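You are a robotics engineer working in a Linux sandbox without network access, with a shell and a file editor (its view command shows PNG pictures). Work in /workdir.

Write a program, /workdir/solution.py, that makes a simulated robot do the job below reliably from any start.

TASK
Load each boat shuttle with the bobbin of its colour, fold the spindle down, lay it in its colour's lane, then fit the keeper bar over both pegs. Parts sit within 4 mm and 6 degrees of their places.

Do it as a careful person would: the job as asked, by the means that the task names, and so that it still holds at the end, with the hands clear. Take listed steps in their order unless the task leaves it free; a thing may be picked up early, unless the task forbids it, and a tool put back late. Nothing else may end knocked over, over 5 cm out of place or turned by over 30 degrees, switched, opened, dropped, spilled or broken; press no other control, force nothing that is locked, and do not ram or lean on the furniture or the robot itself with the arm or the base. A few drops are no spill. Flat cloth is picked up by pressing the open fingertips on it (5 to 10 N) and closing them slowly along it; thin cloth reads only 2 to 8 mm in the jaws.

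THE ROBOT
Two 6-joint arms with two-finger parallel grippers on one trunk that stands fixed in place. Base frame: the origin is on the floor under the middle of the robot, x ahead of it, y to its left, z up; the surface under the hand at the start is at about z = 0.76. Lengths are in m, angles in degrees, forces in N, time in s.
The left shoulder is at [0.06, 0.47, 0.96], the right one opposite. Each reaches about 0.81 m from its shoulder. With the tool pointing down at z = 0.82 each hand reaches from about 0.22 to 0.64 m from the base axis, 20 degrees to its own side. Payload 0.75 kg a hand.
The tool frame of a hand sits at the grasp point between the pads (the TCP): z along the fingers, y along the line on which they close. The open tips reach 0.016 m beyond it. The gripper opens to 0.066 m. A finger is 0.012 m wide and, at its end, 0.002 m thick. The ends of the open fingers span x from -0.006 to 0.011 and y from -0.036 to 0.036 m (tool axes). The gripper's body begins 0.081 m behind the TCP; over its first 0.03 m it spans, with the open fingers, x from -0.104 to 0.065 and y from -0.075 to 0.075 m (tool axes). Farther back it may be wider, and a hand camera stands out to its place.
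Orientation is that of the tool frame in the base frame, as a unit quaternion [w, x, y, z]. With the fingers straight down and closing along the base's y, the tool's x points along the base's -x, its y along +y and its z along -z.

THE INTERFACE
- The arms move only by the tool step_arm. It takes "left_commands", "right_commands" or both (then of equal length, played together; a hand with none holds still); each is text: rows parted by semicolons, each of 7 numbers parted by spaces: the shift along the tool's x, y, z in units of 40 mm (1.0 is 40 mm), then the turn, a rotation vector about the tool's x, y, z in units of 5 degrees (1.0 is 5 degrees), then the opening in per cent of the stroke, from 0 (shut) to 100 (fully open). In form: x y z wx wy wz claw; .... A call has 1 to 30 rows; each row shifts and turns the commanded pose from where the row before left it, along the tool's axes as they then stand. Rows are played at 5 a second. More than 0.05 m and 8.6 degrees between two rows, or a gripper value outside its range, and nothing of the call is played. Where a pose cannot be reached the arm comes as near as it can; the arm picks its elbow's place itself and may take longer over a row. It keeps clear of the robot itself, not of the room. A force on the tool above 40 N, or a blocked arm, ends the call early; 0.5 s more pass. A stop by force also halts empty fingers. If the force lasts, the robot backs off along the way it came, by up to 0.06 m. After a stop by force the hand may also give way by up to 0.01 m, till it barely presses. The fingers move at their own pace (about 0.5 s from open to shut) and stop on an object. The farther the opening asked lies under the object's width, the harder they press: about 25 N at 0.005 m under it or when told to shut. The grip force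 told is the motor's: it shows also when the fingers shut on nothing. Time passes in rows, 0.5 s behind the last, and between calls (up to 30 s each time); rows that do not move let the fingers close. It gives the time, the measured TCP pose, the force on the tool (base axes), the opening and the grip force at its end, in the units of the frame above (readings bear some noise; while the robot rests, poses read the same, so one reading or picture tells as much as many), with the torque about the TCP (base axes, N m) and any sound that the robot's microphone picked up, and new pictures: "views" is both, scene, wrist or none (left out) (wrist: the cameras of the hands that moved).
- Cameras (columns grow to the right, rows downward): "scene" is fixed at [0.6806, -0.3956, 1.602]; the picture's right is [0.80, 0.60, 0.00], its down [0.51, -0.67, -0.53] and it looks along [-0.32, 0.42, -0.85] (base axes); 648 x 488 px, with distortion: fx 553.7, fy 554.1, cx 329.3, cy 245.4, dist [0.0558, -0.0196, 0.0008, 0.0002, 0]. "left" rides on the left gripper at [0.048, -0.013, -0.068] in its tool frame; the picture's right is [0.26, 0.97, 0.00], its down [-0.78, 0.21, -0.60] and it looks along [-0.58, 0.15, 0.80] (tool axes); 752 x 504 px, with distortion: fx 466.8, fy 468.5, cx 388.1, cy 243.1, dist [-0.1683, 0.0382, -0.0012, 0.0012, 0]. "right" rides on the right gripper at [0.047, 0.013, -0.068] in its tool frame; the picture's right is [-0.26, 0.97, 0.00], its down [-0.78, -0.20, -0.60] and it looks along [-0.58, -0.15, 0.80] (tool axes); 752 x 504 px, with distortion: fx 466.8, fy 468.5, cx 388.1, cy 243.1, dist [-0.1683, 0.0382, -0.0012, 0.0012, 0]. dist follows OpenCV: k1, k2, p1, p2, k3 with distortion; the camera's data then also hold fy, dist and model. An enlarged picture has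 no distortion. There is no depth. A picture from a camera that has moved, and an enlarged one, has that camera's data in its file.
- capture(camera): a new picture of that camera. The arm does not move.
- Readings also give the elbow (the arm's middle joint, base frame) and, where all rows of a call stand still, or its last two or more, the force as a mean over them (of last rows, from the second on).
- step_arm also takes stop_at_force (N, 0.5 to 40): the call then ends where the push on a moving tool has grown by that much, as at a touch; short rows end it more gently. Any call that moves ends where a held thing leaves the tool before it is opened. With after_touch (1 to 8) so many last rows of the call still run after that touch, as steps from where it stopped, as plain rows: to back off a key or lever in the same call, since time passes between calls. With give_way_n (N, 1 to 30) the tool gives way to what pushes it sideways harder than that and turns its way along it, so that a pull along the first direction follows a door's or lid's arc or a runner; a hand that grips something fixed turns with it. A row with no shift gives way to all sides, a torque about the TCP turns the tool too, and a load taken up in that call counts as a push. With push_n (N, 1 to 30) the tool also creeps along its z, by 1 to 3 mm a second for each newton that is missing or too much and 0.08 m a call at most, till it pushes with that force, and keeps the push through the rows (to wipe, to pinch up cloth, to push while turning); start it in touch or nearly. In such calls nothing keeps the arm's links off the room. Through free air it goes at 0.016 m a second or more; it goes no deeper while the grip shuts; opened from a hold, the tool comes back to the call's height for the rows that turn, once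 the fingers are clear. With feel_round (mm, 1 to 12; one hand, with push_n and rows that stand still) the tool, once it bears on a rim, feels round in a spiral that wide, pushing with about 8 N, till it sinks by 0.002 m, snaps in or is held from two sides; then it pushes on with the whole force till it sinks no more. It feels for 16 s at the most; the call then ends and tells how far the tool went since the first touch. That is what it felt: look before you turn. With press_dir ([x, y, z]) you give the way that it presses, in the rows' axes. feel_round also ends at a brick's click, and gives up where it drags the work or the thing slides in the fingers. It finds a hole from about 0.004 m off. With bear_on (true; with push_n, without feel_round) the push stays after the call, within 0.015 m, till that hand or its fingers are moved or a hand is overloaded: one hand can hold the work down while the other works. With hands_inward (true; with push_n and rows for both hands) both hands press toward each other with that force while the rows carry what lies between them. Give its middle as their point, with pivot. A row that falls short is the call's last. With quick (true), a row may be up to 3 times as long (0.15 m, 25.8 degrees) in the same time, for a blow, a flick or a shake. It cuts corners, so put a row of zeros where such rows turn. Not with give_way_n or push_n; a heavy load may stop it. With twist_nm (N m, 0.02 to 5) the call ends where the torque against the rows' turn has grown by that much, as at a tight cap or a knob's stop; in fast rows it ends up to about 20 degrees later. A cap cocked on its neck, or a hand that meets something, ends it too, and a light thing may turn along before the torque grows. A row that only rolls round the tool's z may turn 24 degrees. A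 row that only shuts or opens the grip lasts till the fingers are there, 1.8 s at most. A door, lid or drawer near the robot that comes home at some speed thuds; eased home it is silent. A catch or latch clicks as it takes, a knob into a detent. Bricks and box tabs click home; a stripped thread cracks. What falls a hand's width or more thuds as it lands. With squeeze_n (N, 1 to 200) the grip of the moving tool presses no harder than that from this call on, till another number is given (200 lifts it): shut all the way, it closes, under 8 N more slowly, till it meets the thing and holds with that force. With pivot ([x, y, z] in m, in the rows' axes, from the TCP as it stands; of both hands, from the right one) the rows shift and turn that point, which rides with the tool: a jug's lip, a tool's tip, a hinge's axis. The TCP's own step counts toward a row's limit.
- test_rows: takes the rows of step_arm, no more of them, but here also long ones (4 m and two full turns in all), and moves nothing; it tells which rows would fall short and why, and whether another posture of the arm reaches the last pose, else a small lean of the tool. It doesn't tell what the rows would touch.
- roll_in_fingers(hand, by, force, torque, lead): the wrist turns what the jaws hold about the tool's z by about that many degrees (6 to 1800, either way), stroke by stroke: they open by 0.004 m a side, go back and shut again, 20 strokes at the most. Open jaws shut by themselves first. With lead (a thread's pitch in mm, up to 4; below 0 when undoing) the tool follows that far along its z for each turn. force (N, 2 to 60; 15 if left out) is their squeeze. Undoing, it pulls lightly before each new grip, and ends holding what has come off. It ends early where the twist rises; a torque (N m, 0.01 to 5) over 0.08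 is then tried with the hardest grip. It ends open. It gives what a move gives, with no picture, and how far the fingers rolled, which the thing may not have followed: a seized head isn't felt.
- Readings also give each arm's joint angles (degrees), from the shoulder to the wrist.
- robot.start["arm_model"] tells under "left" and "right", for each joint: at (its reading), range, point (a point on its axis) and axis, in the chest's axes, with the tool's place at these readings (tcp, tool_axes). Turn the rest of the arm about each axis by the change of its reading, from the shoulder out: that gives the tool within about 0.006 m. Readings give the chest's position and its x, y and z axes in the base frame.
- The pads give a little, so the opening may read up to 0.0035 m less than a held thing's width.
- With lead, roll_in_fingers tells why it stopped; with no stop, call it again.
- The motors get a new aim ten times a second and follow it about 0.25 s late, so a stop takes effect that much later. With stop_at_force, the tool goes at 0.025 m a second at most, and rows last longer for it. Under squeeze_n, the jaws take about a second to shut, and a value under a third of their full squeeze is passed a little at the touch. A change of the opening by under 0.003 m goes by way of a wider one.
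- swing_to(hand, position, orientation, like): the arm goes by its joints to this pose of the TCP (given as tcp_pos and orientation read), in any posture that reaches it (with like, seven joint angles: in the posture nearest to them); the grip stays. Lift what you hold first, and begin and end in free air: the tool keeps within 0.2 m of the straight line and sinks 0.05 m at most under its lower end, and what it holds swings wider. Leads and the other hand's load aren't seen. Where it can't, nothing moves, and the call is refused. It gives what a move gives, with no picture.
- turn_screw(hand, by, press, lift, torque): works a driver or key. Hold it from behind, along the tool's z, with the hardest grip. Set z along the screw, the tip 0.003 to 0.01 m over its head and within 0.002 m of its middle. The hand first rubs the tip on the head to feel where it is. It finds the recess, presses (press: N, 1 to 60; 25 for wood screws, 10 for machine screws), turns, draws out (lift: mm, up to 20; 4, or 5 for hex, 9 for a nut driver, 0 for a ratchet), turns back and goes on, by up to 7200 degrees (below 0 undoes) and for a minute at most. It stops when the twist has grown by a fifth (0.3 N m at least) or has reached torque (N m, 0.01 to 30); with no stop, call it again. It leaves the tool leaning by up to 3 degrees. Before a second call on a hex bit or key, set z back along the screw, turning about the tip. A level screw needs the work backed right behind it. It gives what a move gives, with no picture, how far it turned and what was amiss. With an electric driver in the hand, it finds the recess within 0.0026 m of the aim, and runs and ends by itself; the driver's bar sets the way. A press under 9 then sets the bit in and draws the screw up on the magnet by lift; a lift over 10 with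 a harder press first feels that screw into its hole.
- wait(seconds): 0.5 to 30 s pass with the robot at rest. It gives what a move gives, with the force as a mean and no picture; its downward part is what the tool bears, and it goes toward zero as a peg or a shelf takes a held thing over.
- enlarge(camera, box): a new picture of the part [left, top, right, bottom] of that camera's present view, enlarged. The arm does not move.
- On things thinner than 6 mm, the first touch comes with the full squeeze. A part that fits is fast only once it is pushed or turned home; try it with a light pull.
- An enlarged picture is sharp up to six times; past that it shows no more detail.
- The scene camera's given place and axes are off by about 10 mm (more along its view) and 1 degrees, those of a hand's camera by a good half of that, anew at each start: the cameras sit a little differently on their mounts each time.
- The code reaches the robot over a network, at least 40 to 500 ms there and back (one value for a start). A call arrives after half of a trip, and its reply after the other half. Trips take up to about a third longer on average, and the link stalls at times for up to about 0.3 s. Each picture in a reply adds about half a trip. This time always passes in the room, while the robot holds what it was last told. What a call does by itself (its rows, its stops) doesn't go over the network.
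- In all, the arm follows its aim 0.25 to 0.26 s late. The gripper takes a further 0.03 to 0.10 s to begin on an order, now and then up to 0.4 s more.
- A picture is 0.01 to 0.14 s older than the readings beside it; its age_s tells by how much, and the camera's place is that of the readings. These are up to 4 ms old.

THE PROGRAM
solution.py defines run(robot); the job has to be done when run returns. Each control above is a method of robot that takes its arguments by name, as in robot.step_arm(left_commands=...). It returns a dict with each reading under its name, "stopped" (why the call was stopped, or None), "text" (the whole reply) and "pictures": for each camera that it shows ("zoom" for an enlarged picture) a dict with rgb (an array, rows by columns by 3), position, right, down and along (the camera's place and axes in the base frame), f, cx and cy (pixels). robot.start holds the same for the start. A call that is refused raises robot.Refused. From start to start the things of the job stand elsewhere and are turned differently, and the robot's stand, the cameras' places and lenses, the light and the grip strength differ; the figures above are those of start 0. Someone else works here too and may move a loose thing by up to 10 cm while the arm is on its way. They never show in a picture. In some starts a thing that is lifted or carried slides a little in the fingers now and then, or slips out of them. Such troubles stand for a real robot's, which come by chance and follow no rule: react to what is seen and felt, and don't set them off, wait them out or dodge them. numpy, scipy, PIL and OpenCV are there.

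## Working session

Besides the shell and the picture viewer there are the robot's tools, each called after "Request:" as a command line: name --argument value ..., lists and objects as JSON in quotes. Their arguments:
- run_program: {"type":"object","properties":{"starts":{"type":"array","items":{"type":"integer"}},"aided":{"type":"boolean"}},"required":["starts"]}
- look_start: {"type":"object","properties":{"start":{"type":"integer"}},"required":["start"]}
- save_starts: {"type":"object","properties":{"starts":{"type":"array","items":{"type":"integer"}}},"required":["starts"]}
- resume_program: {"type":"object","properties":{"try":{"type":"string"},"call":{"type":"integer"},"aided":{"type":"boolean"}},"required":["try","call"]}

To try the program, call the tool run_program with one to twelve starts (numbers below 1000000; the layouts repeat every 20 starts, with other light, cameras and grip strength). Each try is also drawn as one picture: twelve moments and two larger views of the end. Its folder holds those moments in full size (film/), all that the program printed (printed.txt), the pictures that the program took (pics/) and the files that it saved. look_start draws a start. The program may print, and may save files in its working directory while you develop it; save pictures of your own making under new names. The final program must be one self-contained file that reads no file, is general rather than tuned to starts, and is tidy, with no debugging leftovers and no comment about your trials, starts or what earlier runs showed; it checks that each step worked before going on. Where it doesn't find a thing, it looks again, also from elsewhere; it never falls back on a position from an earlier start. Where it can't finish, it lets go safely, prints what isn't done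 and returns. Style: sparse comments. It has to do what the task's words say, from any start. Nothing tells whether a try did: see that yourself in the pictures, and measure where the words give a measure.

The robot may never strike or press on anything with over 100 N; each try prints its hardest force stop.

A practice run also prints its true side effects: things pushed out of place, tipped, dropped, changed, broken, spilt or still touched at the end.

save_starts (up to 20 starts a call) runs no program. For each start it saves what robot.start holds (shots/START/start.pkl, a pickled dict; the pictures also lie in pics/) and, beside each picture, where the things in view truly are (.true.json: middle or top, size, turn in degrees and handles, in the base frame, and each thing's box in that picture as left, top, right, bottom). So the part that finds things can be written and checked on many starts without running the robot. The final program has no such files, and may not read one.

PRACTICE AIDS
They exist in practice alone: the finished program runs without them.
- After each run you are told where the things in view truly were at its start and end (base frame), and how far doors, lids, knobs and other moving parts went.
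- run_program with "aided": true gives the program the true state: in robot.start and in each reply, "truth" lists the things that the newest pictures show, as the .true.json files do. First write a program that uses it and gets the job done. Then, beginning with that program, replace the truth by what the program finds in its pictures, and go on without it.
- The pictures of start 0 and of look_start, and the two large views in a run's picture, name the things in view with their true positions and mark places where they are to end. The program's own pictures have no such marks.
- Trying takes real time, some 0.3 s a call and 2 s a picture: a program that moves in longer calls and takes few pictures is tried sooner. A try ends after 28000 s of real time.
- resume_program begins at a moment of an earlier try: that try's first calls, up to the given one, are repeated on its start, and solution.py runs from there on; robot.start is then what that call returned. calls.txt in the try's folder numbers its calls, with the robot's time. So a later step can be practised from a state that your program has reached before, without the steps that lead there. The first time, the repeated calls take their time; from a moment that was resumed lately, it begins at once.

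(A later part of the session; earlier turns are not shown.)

View /workdir/v/sc0.png

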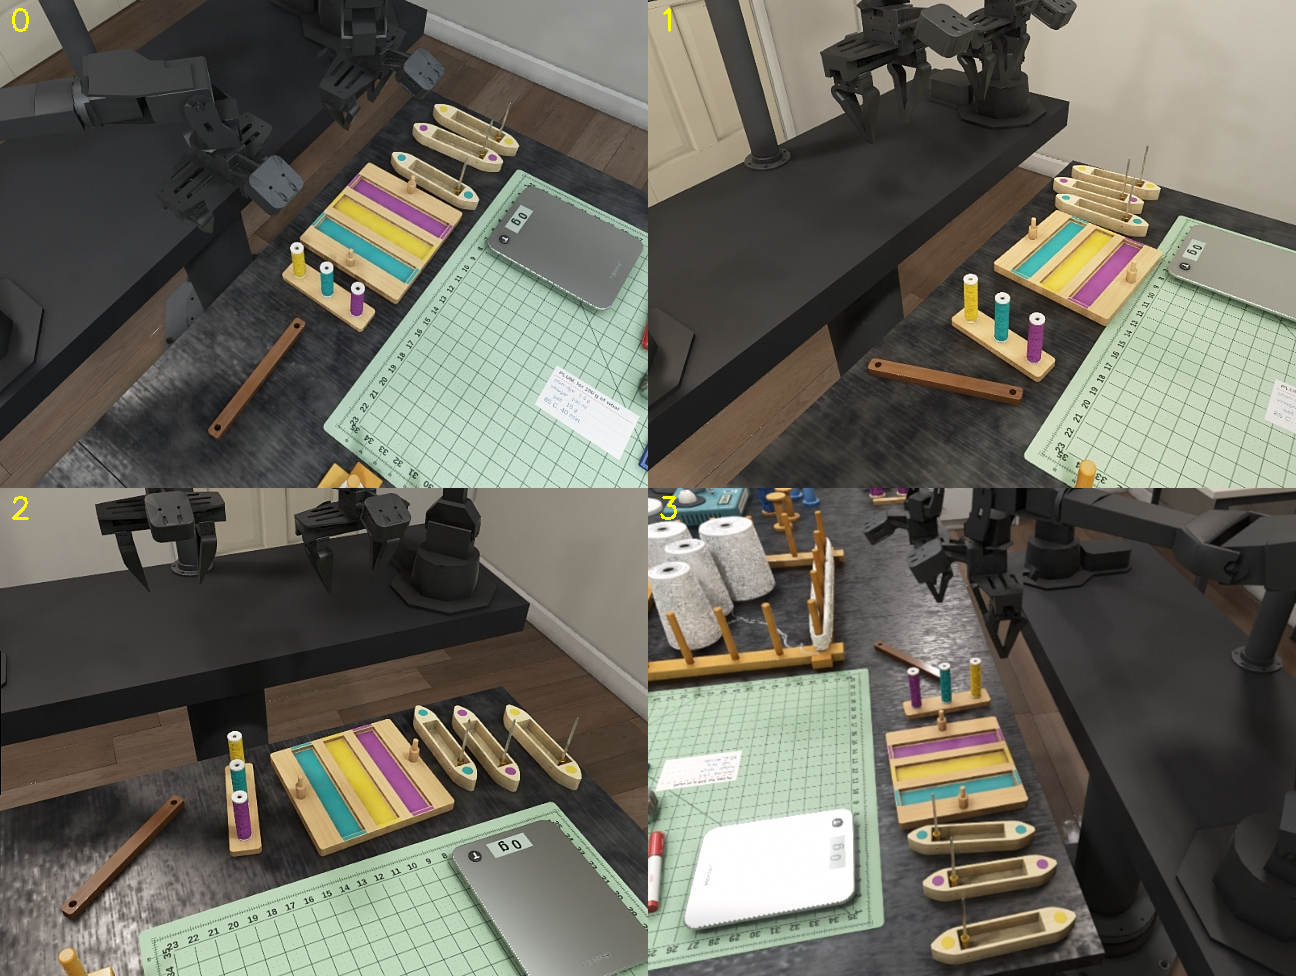

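View /workdir/v/sc1.png

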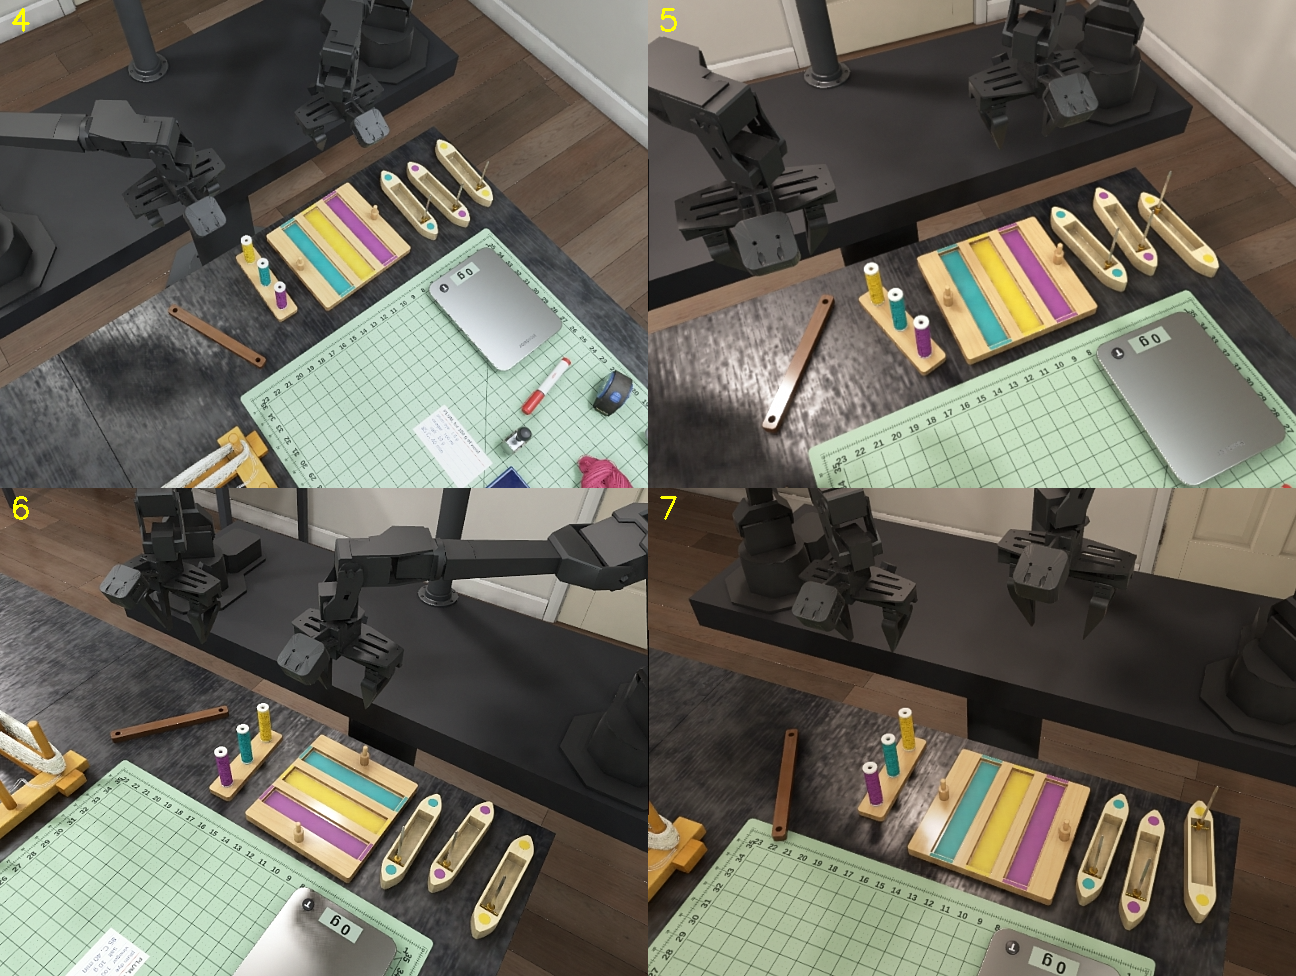

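```bash
cd /workdir; python3 -c "
import json,pickle
for s in range(20):
    t={}
    for c in ['scene','left','right']:
        for th in json.load(open(f'shots/{s}/pics/000_{c}.true.json'))['things']: t[th['name']]=th
    f=lambda n:'(%.3f %.3f %.3f %4d)'%(*t[n]['centre'],t[n]['yaw']) if n in t else 'none'
    print(s,'bar',f('keeper bar'),'pb',f('peg board'),'rack',f('shuttle rack'),'T',f('teal boat shuttle'),'P',f('purple boat shuttle'),'Y',f('yellow boat shuttle'))
    print('   ',[n for n in t if not any(w in n for w in ['bobbin','shuttle','keeper','peg','scale'])], {t[n].get('tilt') for n in t})
"
```

```text
0 bar (0.410 -0.236 0.767  -87) pb (0.408 -0.060 0.778  -90) rack (0.405 0.104 0.789  -89) T (0.423 0.250 0.773  179) P (0.414 0.349 0.773 -175) Y (0.419 0.411 0.773  179)
    [] {0, None}
1 bar (0.389 -0.205 0.767   20) pb (0.416 -0.099 0.778  -98) rack (0.434 0.131 0.791  175) T (0.408 0.280 0.773  180) P (0.375 0.341 0.773 -176) Y (0.385 0.409 0.773 -176)
    [] {0, 1, None}
2 bar (0.460 -0.235 0.767  -50) pb (0.435 -0.066 0.778 -101) rack (0.448 0.117 0.789  -87) T (0.429 0.277 0.773 -180) P (0.453 0.339 0.773  179) Y (0.482 0.427 0.773 -179)
    [] {0, None}
3 bar (0.441 -0.238 0.767  129) pb (0.385 -0.076 0.778  -85) rack (0.402 0.108 0.789   92) T (0.396 0.268 0.773  173) P (0.382 0.342 0.773  180) Y (0.382 0.430 0.773 -178)
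    [] {0, None}
4 bar (0.409 -0.210 0.767 -157) pb (0.372 -0.072 0.778  -92) rack (0.384 0.099 0.789  -88) T (0.398 0.277 0.773  178) P (0.414 0.345 0.773 -178) Y (0.404 0.428 0.773  176)
    [] {0, None}
5 bar (0.352 -0.212 0.767  143) pb (0.364 -0.063 0.778  -74) rack (0.358 0.115 0.789  -90) T (0.350 0.273 0.773 -173) P (0.343 0.351 0.773  177) Y (0.386 0.427 0.773    3)
    [] {0, None}
6 bar (0.376 -0.277 0.767  -38) pb (0.372 -0.095 0.778  -87) rack (0.362 0.083 0.789  178) T (0.358 0.230 0.773  180) P (0.324 0.301 0.773  175) Y (0.354 0.380 0.773  177)
    [] {0, None}
7 bar (0.457 -0.216 0.768 -152) pb (0.384 -0.061 0.778  -89) rack (0.403 0.133 0.789  -91) T (0.397 0.287 0.773  176) P (0.408 0.346 0.773  180) Y (0.365 0.418 0.773    8)
    [] {0, 1, None}
8 bar (0.384 -0.209 0.767  -27) pb (0.398 -0.074 0.778  -95) rack (0.408 0.101 0.789  -93) T (0.417 0.279 0.773 -169) P (0.406 0.369 0.773  174) Y (0.407 0.434 0.773  179)
    [] {0, None}
9 bar (0.385 -0.230 0.767  -23) pb (0.424 -0.066 0.778  -75) rack (0.411 0.104 0.789  -90) T (0.396 0.271 0.773 -170) P (0.404 0.346 0.773 -175) Y (0.406 0.421 0.773  178)
    [] {0, None}
10 bar (0.448 -0.160 0.767   28) pb (0.424 0.000 0.778  -95) rack (0.453 0.175 0.789  -87) T (0.458 0.330 0.773  180) P (0.470 0.398 0.773 -175) Y (0.483 0.479 0.773    6)
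    [] {0, None}
11 bar (0.310 -0.092 0.767  -95) pb (0.431 -0.013 0.778  -87) rack (0.393 0.165 0.789  -89) T (0.421 0.323 0.773  178) P (0.388 0.401 0.773  176) Y (0.456 0.477 0.773  177)
    [] {0, None}
12 bar (0.388 -0.221 0.767  118) pb (0.324 -0.058 0.778  -82) rack (0.353 0.126 0.789  -89) T (0.351 0.276 0.773  178) P (0.350 0.344 0.773  176) Y (0.353 0.419 0.773 -178)
    ['marker pen'] {0, None}
13 bar (0.342 -0.217 0.767   89) pb (0.409 -0.051 0.778  -80) rack (0.395 0.126 0.789  -97) T (0.408 0.280 0.773  180) P (0.373 0.350 0.773 -171) Y (0.408 0.412 0.773  180)
    [] {0, None}
14 bar (0.403 -0.210 0.767  -14) pb (0.390 -0.072 0.778  -82) rack (0.390 0.104 0.789  -92) T (0.427 0.268 0.773   -6) P (0.411 0.348 0.773  179) Y (0.391 0.406 0.773  178)
    [] {0, None}
15 bar (0.377 -0.257 0.767  -53) pb (0.377 -0.091 0.778  -82) rack (0.360 0.077 0.789  -88) T (0.358 0.230 0.773  180) P (0.323 0.300 0.773 -174) Y (0.386 0.368 0.773  179)
    [] {0, None}
16 bar (0.398 -0.288 0.767  117) pb (0.434 -0.082 0.778  -97) rack (0.448 0.082 0.789  -87) T (0.425 0.247 0.773  176) P (0.472 0.309 0.773 -179) Y (0.489 0.378 0.773  176)
    [] {0, None}
17 bar (0.439 -0.197 0.767    8) pb (0.470 -0.112 0.778  -96) rack (0.439 0.078 0.789  -93) T (0.454 0.228 0.773 -180) P (0.472 0.294 0.773  176) Y (0.569 0.407 0.773   14)
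    [] {0, None}
18 bar (0.412 -0.115 0.767  -25) pb (0.412 -0.010 0.778  -98) rack (0.399 0.170 0.789  -97) T (0.382 0.335 0.773  178) P (0.413 0.405 0.773 -177) Y (0.457 0.473 0.773   -3)
    [] {0, None}
19 bar (0.409 -0.289 0.767  -38) pb (0.376 -0.112 0.778 -103) rack (0.396 0.064 0.789  -95) T (0.408 0.230 0.773  180) P (0.457 0.287 0.774    0) Y (0.522 0.374 0.773 -177)
    [] {0, 1, None}
```

```bash
cd /workdir; python3 -c "
import pickle,cv2,numpy as np
ims=[]
for s in range(8,20):
    d=pickle.load(open(f'shots/{s}/start.pkl','rb'))
    im=d['pictures']['scene']['rgb'][:,:,::-1].copy()
    cv2.putText(im,str(s),(10,30),0,1,(0,255,255),2)
    ims.append(cv2.resize(im,None,fx=.77,fy=.77,interpolation=cv2.INTER_AREA))
cv2.imwrite(f'v/sc_rest.png',np.vstack([np.hstack(ims[i*3:i*3+3]) for i in range(4)]))
"
```

```text
(no output)
```

View /workdir/v/sc_rest.png

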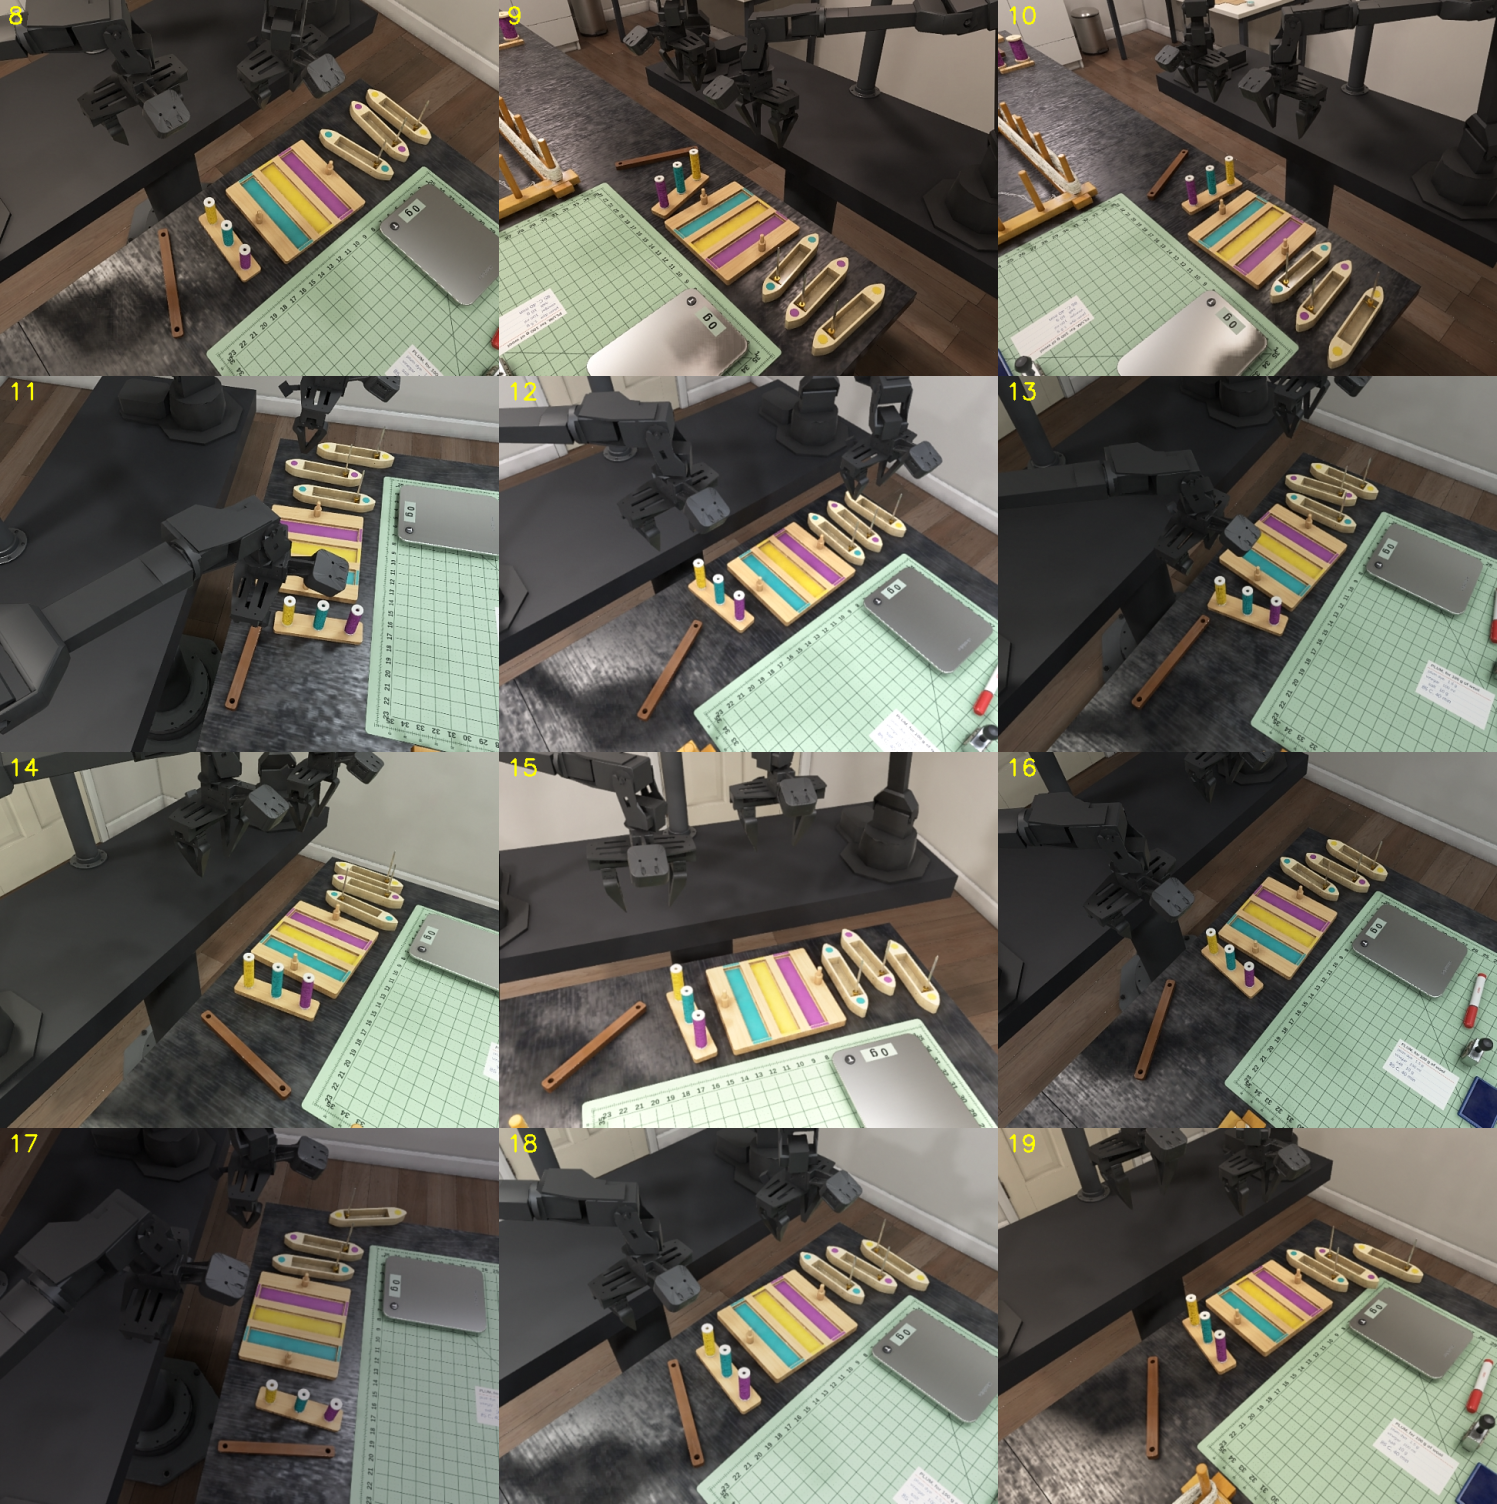

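```bash
cd /workdir; python3 -c "
import pickle,cv2,numpy as np
from scipy.spatial.transform import Rotation as Ro
np.set_printoptions(precision=3,suppress=True,linewidth=200)
for s in range(20):
    d=pickle.load(open(f'shots/{s}/start.pkl','rb'))
    for h in ['left','right']:
        p=d['pictures'][h]; q=d[h+'_orientation']; R=Ro.from_quat(q,scalar_first=True).as_matrix()
        print(s,h[0],R.T@(p['position']-d[h+'_tcp_pos']),R.T@p['along'],R.T@p['right'],p['rgb'].shape[:2],p['f'],p['cx'],p['cy'],p['dist'][:2],p['model'], d['arm_model'][h]['point'][1])
    p=d['pictures']['scene']; print('     scene',p['rgb'].shape[:2],p['f'],p['dist'][:2],p['model'])
"; python3 -c "
import pickle,cv2,numpy as np
ims=[]
for s in [1,2,3,5,9,17]:
    d=pickle.load(open(f'/workdir/shots/{s}/start.pkl','rb'))
    im=d['pictures']['left']['rgb'][:,:,::-1].copy()
    cv2.putText(im,str(s),(10,30),0,1,(0,255,255),2)
    ims.append(cv2.resize(im,(752,504),interpolation=cv2.INTER_AREA))
cv2.imwrite(f'/workdir/v/l.png',np.vstack([np.hstack(ims[i*2:i*2+2]) for i in range(3)]))
"
```

```text
0 l [ 0.047 -0.012 -0.069] [-0.577  0.153  0.803] [ 0.255  0.967 -0.001] (504, 752) 466.8 388.1 243.1 [-0.168  0.038] radial [0.06, 0.47, 0.0]
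0 r [ 0.047  0.013 -0.068] [-0.575 -0.154  0.803] [-0.257  0.966  0.001] (504, 752) 466.8 388.1 243.1 [-0.168  0.038] radial [0.06, -0.47, 0.0]
     scene (488, 648) 553.7 [ 0.056 -0.02 ] radial
1 l [ 0.047 -0.013 -0.068] [-0.577  0.153  0.802] [0.257 0.966 0.   ] (504, 752) 466.8 388.1 243.1 [-0.168  0.038] radial [0.06, 0.47, 0.0]
1 r [ 0.047  0.012 -0.068] [-0.577 -0.154  0.802] [-0.257  0.966  0.001] (504, 752) 466.8 388.1 243.1 [-0.168  0.038] radial [0.06, -0.47, 0.0]
     scene (488, 648) 531.3 [ 0.056 -0.02 ] radial
2 l [ 0.048 -0.013 -0.069] [-0.577  0.153  0.802] [ 0.256  0.967 -0.   ] (504, 752) 466.8 388.1 243.1 [-0.168  0.038] radial [0.06, 0.47, 0.0]
2 r [ 0.048  0.012 -0.068] [-0.576 -0.153  0.803] [-0.258  0.966 -0.001] (504, 752) 466.8 388.1 243.1 [-0.168  0.038] radial [0.06, -0.47, 0.0]
     scene (488, 648) 602.9 [ 0.056 -0.02 ] radial
3 l [ 0.048 -0.013 -0.069] [-0.577  0.152  0.803] [0.257 0.967 0.001] (504, 752) 466.8 388.1 243.1 [-0.168  0.038] radial [0.06, 0.47, 0.0]
3 r [ 0.048  0.013 -0.068] [-0.576 -0.154  0.803] [-0.257  0.967  0.001] (504, 752) 466.8 388.1 243.1 [-0.168  0.038] radial [0.06, -0.47, 0.0]
     scene (488, 648) 552.8 [ 0.056 -0.02 ] radial
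4 l [ 0.048 -0.012 -0.069] [-0.576  0.154  0.802] [ 0.258  0.966 -0.   ] (504, 752) 466.8 388.1 243.1 [-0.168  0.038] radial [0.06, 0.47, 0.0]
4 r [ 0.048  0.014 -0.068] [-0.577 -0.152  0.802] [-0.256  0.967 -0.002] (504, 752) 466.8 388.1 243.1 [-0.168  0.038] radial [0.06, -0.47, 0.0]
     scene (488, 648) 651.5 [ 0.056 -0.02 ] radial
5 l [ 0.048 -0.013 -0.069] [-0.577  0.152  0.803] [0.257 0.966 0.002] (504, 752) 466.8 388.1 243.1 [-0.168  0.038] radial [0.06, 0.47, 0.0]
5 r [ 0.048  0.011 -0.067] [-0.576 -0.152  0.803] [-0.255  0.967  0.   ] (504, 752) 466.8 388.1 243.1 [-0.168  0.038] radial [0.06, -0.47, 0.0]
     scene (488, 648) 603.6 [ 0.056 -0.02 ] radial
6 l [ 0.048 -0.012 -0.069] [-0.576  0.151  0.803] [0.256 0.967 0.002] (504, 752) 466.8 388.1 243.1 [-0.168  0.038] radial [0.06, 0.47, 0.0]
6 r [ 0.048  0.014 -0.067] [-0.577 -0.154  0.802] [-0.256  0.967  0.001] (504, 752) 466.8 388.1 243.1 [-0.168  0.038] radial [0.06, -0.47, 0.0]
     scene (488, 648) 556.5 [ 0.056 -0.02 ] radial
7 l [ 0.047 -0.013 -0.069] [-0.577  0.153  0.803] [ 0.256  0.967 -0.   ] (504, 752) 466.8 388.1 243.1 [-0.168  0.038] radial [0.06, 0.47, 0.0]
7 r [ 0.047  0.012 -0.068] [-0.576 -0.153  0.803] [-0.256  0.967  0.   ] (504, 752) 466.8 388.1 243.1 [-0.168  0.038] radial [0.06, -0.47, 0.0]
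     scene (488, 648) 611.9 [ 0.056 -0.02 ] radial
8 l [ 0.048 -0.013 -0.069] [-0.575  0.153  0.803] [ 0.256  0.967 -0.001] (504, 752) 466.8 388.1 243.1 [-0.168  0.038] radial [0.06, 0.47, 0.0]
8 r [ 0.048  0.012 -0.068] [-0.576 -0.151  0.803] [-0.256  0.967 -0.002] (504, 752) 466.8 388.1 243.1 [-0.168  0.038] radial [0.06, -0.47, 0.0]
     scene (488, 648) 582.9 [ 0.056 -0.02 ] radial
9 l [ 0.048 -0.013 -0.069] [-0.577  0.152  0.803] [0.257 0.967 0.001] (504, 752) 466.8 388.1 243.1 [-0.168  0.038] radial [0.06, 0.47, 0.0]
9 r [ 0.048  0.012 -0.067] [-0.577 -0.153  0.803] [-0.257  0.966 -0.001] (504, 752) 466.8 388.1 243.1 [-0.168  0.038] radial [0.06, -0.47, 0.0]
     scene (488, 648) 542.8 [ 0.056 -0.02 ] radial
10 l [ 0.048 -0.012 -0.069] [-0.576  0.152  0.803] [0.255 0.967 0.   ] (504, 752) 466.8 388.1 243.1 [-0.168  0.038] radial [0.06, 0.47, 0.0]
10 r [ 0.049  0.013 -0.068] [-0.576 -0.152  0.803] [-0.256  0.967 -0.   ] (504, 752) 466.8 388.1 243.1 [-0.168  0.038] radial [0.06, -0.47, 0.0]
     scene (488, 648) 511.5 [ 0.056 -0.02 ] radial
11 l [ 0.047 -0.013 -0.069] [-0.578  0.154  0.801] [0.258 0.966 0.   ] (504, 752) 466.8 388.1 243.1 [-0.168  0.038] radial [0.06, 0.47, 0.0]
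11 r [ 0.046  0.013 -0.068] [-0.577 -0.152  0.803] [-0.255  0.967 -0.   ] (504, 752) 466.8 388.1 243.1 [-0.168  0.038] radial [0.06, -0.47, 0.0]
     scene (488, 648) 581.2 [ 0.056 -0.02 ] radial
12 l [ 0.049 -0.013 -0.069] [-0.577  0.153  0.802] [0.257 0.966 0.   ] (504, 752) 466.8 388.1 243.1 [-0.168  0.038] radial [0.06, 0.47, 0.0]
12 r [ 0.048  0.012 -0.068] [-0.576 -0.153  0.803] [-0.258  0.966 -0.001] (504, 752) 466.8 388.1 243.1 [-0.168  0.038] radial [0.06, -0.47, 0.0]
     scene (488, 648) 544.3 [ 0.056 -0.02 ] radial
13 l [ 0.049 -0.012 -0.069] [-0.575  0.153  0.804] [ 0.256  0.967 -0.001] (504, 752) 466.8 388.1 243.1 [-0.168  0.038] radial [0.06, 0.47, 0.0]
13 r [ 0.049  0.013 -0.067] [-0.576 -0.154  0.803] [-0.258  0.966  0.001] (504, 752) 466.8 388.1 243.1 [-0.168  0.038] radial [0.06, -0.47, 0.0]
     scene (488, 648) 571.2 [ 0.056 -0.02 ] radial
14 l [ 0.047 -0.013 -0.069] [-0.576  0.154  0.803] [ 0.258  0.966 -0.   ] (504, 752) 466.8 388.1 243.1 [-0.168  0.038] radial [0.06, 0.47, 0.0]
14 r [ 0.048  0.012 -0.068] [-0.576 -0.151  0.803] [-0.255  0.967 -0.001] (504, 752) 466.8 388.1 243.1 [-0.168  0.038] radial [0.06, -0.47, 0.0]
     scene (488, 648) 533.0 [ 0.056 -0.02 ] radial
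15 l [ 0.047 -0.013 -0.069] [-0.576  0.154  0.803] [ 0.257  0.966 -0.002] (504, 752) 466.8 388.1 243.1 [-0.168  0.038] radial [0.06, 0.47, 0.0]
15 r [ 0.047  0.012 -0.068] [-0.577 -0.153  0.802] [-0.258  0.966 -0.002] (504, 752) 466.8 388.1 243.1 [-0.168  0.038] radial [0.06, -0.47, 0.0]
     scene (488, 648) 614.9 [ 0.056 -0.02 ] radial
16 l [ 0.047 -0.013 -0.069] [-0.577  0.153  0.803] [ 0.256  0.967 -0.001] (504, 752) 466.8 388.1 243.1 [-0.168  0.038] radial [0.06, 0.47, 0.0]
16 r [ 0.047  0.013 -0.068] [-0.576 -0.152  0.804] [-0.256  0.967 -0.001] (504, 752) 466.8 388.1 243.1 [-0.168  0.038] radial [0.06, -0.47, 0.0]
     scene (488, 648) 537.7 [ 0.056 -0.02 ] radial
17 l [ 0.049 -0.013 -0.067] [-0.578  0.153  0.802] [ 0.255  0.967 -0.001] (504, 752) 466.8 388.1 243.1 [-0.168  0.038] radial [0.06, 0.47, 0.0]
17 r [ 0.047  0.012 -0.068] [-0.576 -0.153  0.803] [-0.258  0.966 -0.   ] (504, 752) 466.8 388.1 243.1 [-0.168  0.038] radial [0.06, -0.47, 0.0]
     scene (488, 648) 571.2 [ 0.056 -0.02 ] radial
18 l [ 0.048 -0.013 -0.069] [-0.578  0.152  0.802] [0.256 0.967 0.002] (504, 752) 466.8 388.1 243.1 [-0.168  0.038] radial [0.06, 0.47, 0.0]
18 r [ 0.048  0.012 -0.068] [-0.577 -0.154  0.802] [-0.257  0.966  0.   ] (504, 752) 466.8 388.1 243.1 [-0.168  0.038] radial [0.06, -0.47, 0.0]
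     scene (488, 648) 569.2 [ 0.056 -0.02 ] radial
19 l [ 0.047 -0.012 -0.069] [-0.575  0.151  0.804] [0.258 0.966 0.003] (504, 752) 466.8 388.1 243.1 [-0.168  0.038] radial [0.06, 0.47, 0.0]
19 r [ 0.047  0.013 -0.067] [-0.577 -0.154  0.802] [-0.256  0.967  0.001] (504, 752) 466.8 388.1 243.1 [-0.168  0.038] radial [0.06, -0.47, 0.0]
     scene (488, 648) 554.5 [ 0.056 -0.02 ] radial
```

View /workdir/v/l.png

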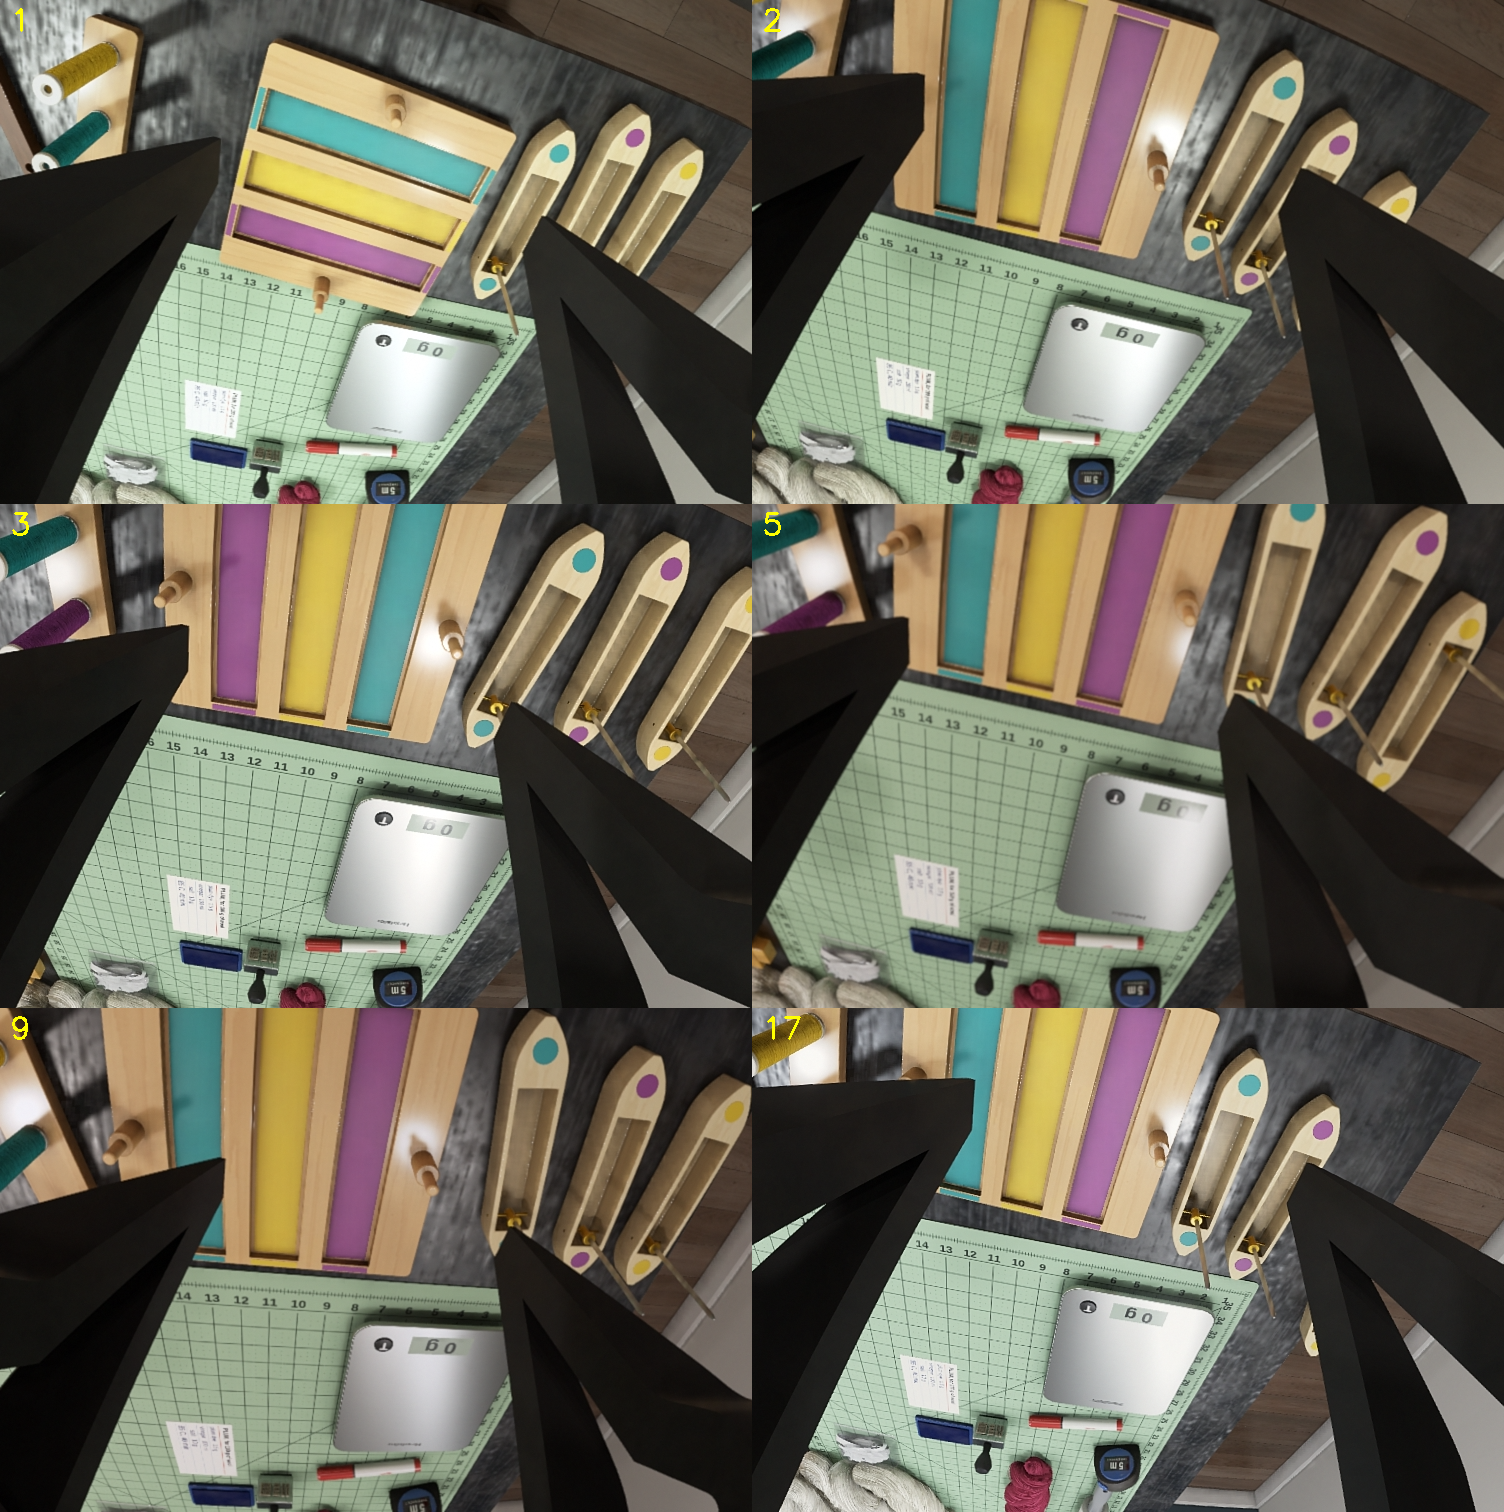

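```bash
cd /workdir; mkdir -p dev; cat > dev/xlib.py <<'EOF'
import numpy as np, pickle
from scipy.spatial.transform import Rotation as Ro
np.set_printoptions(precision=4,suppress=True,linewidth=200)
def Rq(q): return Ro.from_quat(q,scalar_first=True).as_matrix()
def Rv(v): return Ro.from_rotvec(v).as_matrix()
def rv(R): return Ro.from_matrix(R).as_rotvec()
DOWN=np.diag([-1.,1,-1])
def ori(az,tilt=0,roll=0):
    return Rv([0,0,np.radians(az)])@Rv([0,-np.radians(tilt),0])@DOWN@Rv([0,0,np.radians(roll)])
class X:
    def __init__(s,robot):
        s.r=robot; s.last=robot.start; s.log=[]
        s.cmd={h:(np.array(s.last[h+'_tcp_pos']),Rq(s.last[h+'_orientation'])) for h in('left','right')}
        s.grip={'left':100,'right':100}
        s.rec('start',robot.start)
    def rec(s,tag,r):
        s.log.append((tag,{k:v for k,v in r.items()},{h:(c[0].copy(),c[1].copy()) for h,c in s.cmd.items()}))
        if 'left_tcp_pos' in r: s.last=r
        return r
    def pose(s,h): return np.array(s.last[h+'_tcp_pos']),Rq(s.last[h+'_orientation'])
    def go(s,h,p,R=None,grip=None,step=0.03,ang=6,hold=2,tag='go',**kw):
        p0,R0=s.cmd[h]; p=np.array(p,float); R=R0 if R is None else R
        if grip is not None: s.grip[h]=grip
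        w=rv(R0.T@R); n=int(max(1,np.ceil(np.linalg.norm(p-p0)/step),np.ceil(np.degrees(np.linalg.norm(w))/ang)))
        rows=[]
        for i in range(n):
            Ri=R0@Rv(w*i/n); d=Ri.T@(p-p0)/n
            rows.append(' '.join('%.5f'%x for x in [*(d/.04),*(np.degrees(w/n)/5),s.grip[h]]))
        rows+=['0 0 0 0 0 0 %g'%s.grip[h]]*hold
        s.cmd[h]=(p,R)
        for i in range(0,len(rows),30):
            r=s.rec(tag,s.r.step_arm(**{h+'_commands':';'.join(rows[i:i+30])},views='none',**kw))
        pp,RR=s.pose(h)
        print(tag,h,'t',r['clock'],'cmd',p,'err mm',(pp-p)*1000,'deg',np.degrees(rv(RR@R.T)),'F',r[h+'_contact_force'],'q',r[h+'_joint angles'],'w',r[h+'_grip_width'],r['stopped'])
        return r
    def cap(s,c,tag='cap'): return s.rec(tag,s.r.capture(camera=c))
    def zoom(s,c,box,tag='zoom'): return s.rec(tag+':'+c+':'+str(list(box)),s.r.enlarge(camera=c,box=list(box)))
    def zoom_at(s,c,pic,P,half,tag='zoom'):
        d=np.array(P)-pic['position']; u=pic['cx']+pic['f']*(d@pic['right'])/(d@pic['along']); v=pic['cy']+pic['f']*(d@pic['down'])/(d@pic['along'])
        H,W=pic['rgb'].shape[:2]; hy=half*H/W
        u=np.clip(u,half,W-half); v=np.clip(v,hy,H-hy)
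        return s.zoom(c,[int(u-half),int(v-hy),int(u+half),int(v+hy)],tag)
    def look(s,h,target,az,el,dist,roll=0,grip=100):
        # camera looks at target from azimuth az (direction of view), el below horizontal
        R=ori(az,53.4-el if roll==0 else 126.6-el,roll)
        sg=-1 if h=='left' else 1
        c=np.array([.048,.013*sg,-.068]); a=np.array([-.577,-.153*sg,.802])
        s.go(h,np.array(target)-R@a*dist-R@c,R,grip=grip)
        return s.cap(h)['pictures'][h]
    def save(s): pickle.dump(s.log,open('log.pkl','wb'))
EOF
cat > dev/x1.py <<'EOF'
def run(robot):
    x=X(robot)
    try:
        p,R=x.cmd['left']
        r=x.go('left',p); print(r['text']); 
        x.go('left',p); x.go('left',p+[0,.1,0],ori(0)); x.go('left',p+[0,.1,0]); x.go('left',p+[0,.1,0])
        for d in [.001,.002,.003,.004,.005,.006,.008,.010,.008,.006,.004,.002,0,-.002]:
            x.go('left',p+[0,.1+d,0],hold=0)
        pic=x.look('left',[.423,.25,.78],0,88,.26)
        r=x.zoom_at('left',pic,[.423,.25,.78],190); print(r['text']); print({k:(v if k!='rgb' else v.shape) for k,v in r['pictures']['zoom'].items()}); print(r.keys())
        x.zoom_at('left',pic,[.475,.25,.78],70)
        pic=x.look('left',[.423,.25,.80],-80,45,.24)
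        x.zoom_at('left',pic,[.45,.25,.81],150)
        x.zoom_at('left',pic,[.475,.25,.86],63)
        x.zoom_at('left',pic,[.475,.25,.78],63)
        x.zoom_at('left',pic,[.405,.20,.80],63)
        pic=x.look('left',[.405,.104,.78],-60,70,.30)
        pic=x.look('left',[.405,.104,.78],-30,55,.30)
        x.go('left',[.3,.35,1.05],ori(0))
        pic=x.look('right',[.408,-.06,.82],80,35,.22)
        x.zoom_at('right',pic,[.408,-.06,.82],150)
        x.zoom_at('right',pic,[.405,.01,.80],63)
        pic=x.look('right',[.408,-.06,.82],50,75,.25)
        x.zoom_at('right',pic,[.408,-.06,.856],63)
        pic=x.look('right',[.41,-.236,.77],0,80,.25)
        x.zoom_at('right',pic,[.41,-.14,.77],63)
        pic=x.cap('scene')['pictures']['scene']
        x.zoom_at('scene',pic,[.45,.33,.8],70)
        x.zoom_at('scene',pic,[.405,.06,.8],110)
    finally:
        x.save()
EOF
cat dev/xlib.py dev/x1.py > solution.py
```

```text
(no output)
```

Request:
run_program --starts '[0]' --aided true

```text
start 0: the program ran to its end; ended at 43 s after 47 calls; force stops 0; side effects: none; picture: runs/002_start0/film.png
truly, at the start (base frame, m): shuttle rack middle [0.405, 0.104, 0.789], turned -89.0 degrees; purple boat shuttle middle [0.414, 0.349, 0.773], turned -175.0 degrees; purple weft bobbin middle [0.468, -0.06, 0.814], turned -90.0 degrees; yellow boat shuttle middle [0.419, 0.411, 0.773], turned 179.0 degrees; yellow weft bobbin middle [0.348, -0.06, 0.814], turned -90.0 degrees; teal boat shuttle middle [0.423, 0.25, 0.773], turned 179.0 degrees; teal weft bobbin middle [0.408, -0.06, 0.814], turned -90.0 degrees; keeper bar middle [0.41, -0.236, 0.767], turned -87.0 degrees; teal shuttle spindle middle [0.475, 0.25, 0.805], turned to 90.0 degrees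 (shut 0.0, open 90.0); peg board middle [0.408, -0.06, 0.778], turned -90.0 degrees; purple shuttle spindle middle [0.466, 0.353, 0.805], turned to 90.0 degrees (shut 0.0, open 90.0); yarn scale tare button middle [0.594, 0.205, 0.781], slid to -0.0 (shut 0.0, open 0.002); yellow shuttle spindle middle [0.471, 0.41, 0.805], turned to 90.0 degrees (shut 0.0, open 90.0); yarn scale middle [0.68, 0.26, 0.771], turned -90.0 degrees
truly, at the end (base frame, m): shuttle rack middle [0.405, 0.104, 0.789], turned -89.0 degrees; purple boat shuttle middle [0.414, 0.349, 0.773], turned -175.0 degrees; purple weft bobbin middle [0.468, -0.06, 0.814], turned -90.0 degrees; yellow boat shuttle middle [0.419, 0.411, 0.773], turned 179.0 degrees; yellow weft bobbin middle [0.348, -0.06, 0.814], turned -90.0 degrees; teal boat shuttle middle [0.423, 0.25, 0.773], turned 179.0 degrees; teal weft bobbin middle [0.408, -0.06, 0.814], turned -90.0 degrees; keeper bar middle [0.41, -0.236, 0.767], turned -87.0 degrees; peg board middle [0.408, -0.06, 0.778], turned -90.0 degrees; purple shuttle spindle middle [0.466, 0.353, 0.805], turned to 90.0 degrees (shut 0.0, open 90.0); yellow shuttle spindle middle [0.471, 0.41, 0.805], turned to 90.0 degrees (shut 0.0, open 90.0); teal shuttle spindle middle [0.475, 0.25, 0.805], turned to 90.0 degrees (shut 0.0, open 90.0); yarn scale tare button middle [0.594, 0.205, 0.781], slid to -0.0 (shut 0.0, open 0.002); taut yarn hank middle [0.626, -0.55, 0.813], turned -90.0 degrees
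truly, parts that move: teal shuttle spindle turns from 0 (shut) to 90 (open) degrees: 90 at the start, 90 to 90 on the way, 90 at the end; purple shuttle spindle turns from 0 (shut) to 90 (open) degrees: 90 at the start, 90 to 90 on the way, 90 at the end; yarn scale tare button slides from 0 (shut) to 2 (open) mm: -0 at the start, -0 to -0 on the way, -0 at the end; yellow shuttle spindle turns from 0 (shut) to 90 (open) degrees: 90 at the start, 90 to 90 on the way, 90 at the end
 [-1.4  2.9 -2. ] deg [ 0.1146  0.3438 -0.1146] F [-2.4, 2.6, -1.1] q [42.3, 3.0, 0.0, 96.4, 0.1, 80.9, 42.2] w 0.0659 None
go left t 15.9 cmd [0.3345 0.2156 1.0095] err mm [-0.5  3.4  0. ] deg [-0.1146  0.     -0.1146] F [-3.9, 4.5, -1.8] q [42.4, 3.0, 0.0, 96.1, 0.1, 80.9, 42.3] w 0.0659 None
go left t 16.7 cmd [0.3345 0.2136 1.0095] err mm [-0.9  3.2  0.5] deg [-0.2292  0.     -0.1146] F [-4.8, 4.0, -2.6] q [42.7, 3.2, 0.0, 95.8, 0.1, 80.9, 42.6] w 0.0659 None
go left t 17.5 cmd [0.3345 0.2116 1.0095] err mm [-1.1  3.2  0.7] deg [-0.2292  0.     -0.1146] F [-4.5, 5.5, -1.9] q [43.0, 3.4, 0.0, 95.5, 0.1, 81.1, 42.8] w 0.0659 None
go left t 19.7 cmd [0.4188 0.2232 0.9536] err mm [-1.117  -0.02    0.7015] deg [-0.26   -0.0492  0.321 ] F [-9.2, 5.2, -1.2] q [27.5, 38.7, 0.0, 58.7, 17.0, 113.0, 30.2] w 0.0659 None
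1.90 times; it has an f, cx and cy of its own
{'position': array([0.4177, 0.2113, 1.038 ]), 'right': array([-0.2163,  0.966 ,  0.1416]), 'down': array([0.9762, 0.2114, 0.0486]), 'along': array([ 0.017 ,  0.1487, -0.9887]), 'f': 884.8, 'cx': 378.9, 'cy': 249.3, 'age_s': 0.108, 'rgb': (503, 752, 3)}
dict_keys(['stopped', 'text', '1.90 times; it has an f, cx and cy of its own', 'truth', 'pictures'])
go left t 24.0 cmd [0.3809 0.3519 0.9099] err mm [ 0.1605 -2.4387 -2.927 ] deg [-0.5189  0.462   0.2163] F [6.8, -2.8, -1.1] q [15.9, 2.4, 0.0, 118.2, 9.7, 56.5, -69.1] w 0.0659 None
go left t 27.2 cmd [0.3412 0.1487 0.9811] err mm [-0.3196  1.6291  2.5539] deg [-0.3727 -0.0115 -0.5124] F [-6.8, 7.3, -1.4] q [50.0, 25.3, 0.0, 70.4, -2.8, 100.3, -10.7] w 0.0659 None
go left t 29.5 cmd [0.2844 0.1356 0.956 ] err mm [ 1.9739 -0.5237 -1.8257] deg [ 0.3373  0.2093 -0.1609] F [4.9, -6.3, -0.1] q [55.6, 12.6, 0.0, 94.1, 0.7, 75.2, 25.2] w 0.0659 None
go left t 32.2 cmd [0.3  0.35 1.05] err mm [ 0.8 -0.4 -1.8] deg [-0.6875  0.1146  0.    ] F [5.1, -2.7, 1.6] q [26.1, -17.0, 0.0, 110.1, 0.7, 86.7, 26.0] w 0.0659 None
go right t 36.0 cmd [ 0.3687 -0.1639  0.898 ] err mm [-0.4031  2.2877  5.3212] deg [ 0.4589 -0.1397 -0.0413] F [-0.3, 0.7, 2.5] q [39.5, 12.6, 0.0, 106.9, 16.6, 47.1, -50.4] w 0.0659 None
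go right t 39.2 cmd [ 0.3625 -0.075   0.9786] err mm [ 1.6134 -3.2413 -1.0274] deg [ 0.5258 -0.3478  0.4076] F [-7.1, -10.6, -3.0] q [51.9, 54.0, 0.0, 21.4, 0.9, 125.7, 1.9] w 0.0659 None
go right t 42.3 cmd [ 0.3833 -0.2107  0.9316] err mm [ 0.2343  0.75   -9.1722] deg [0.5719 0.4717 0.9248] F [8.4, 6.1, 0.3] q [32.1, 30.2, 0.0, 77.1, 14.1, 95.9, 29.6] w 0.0659 None
```

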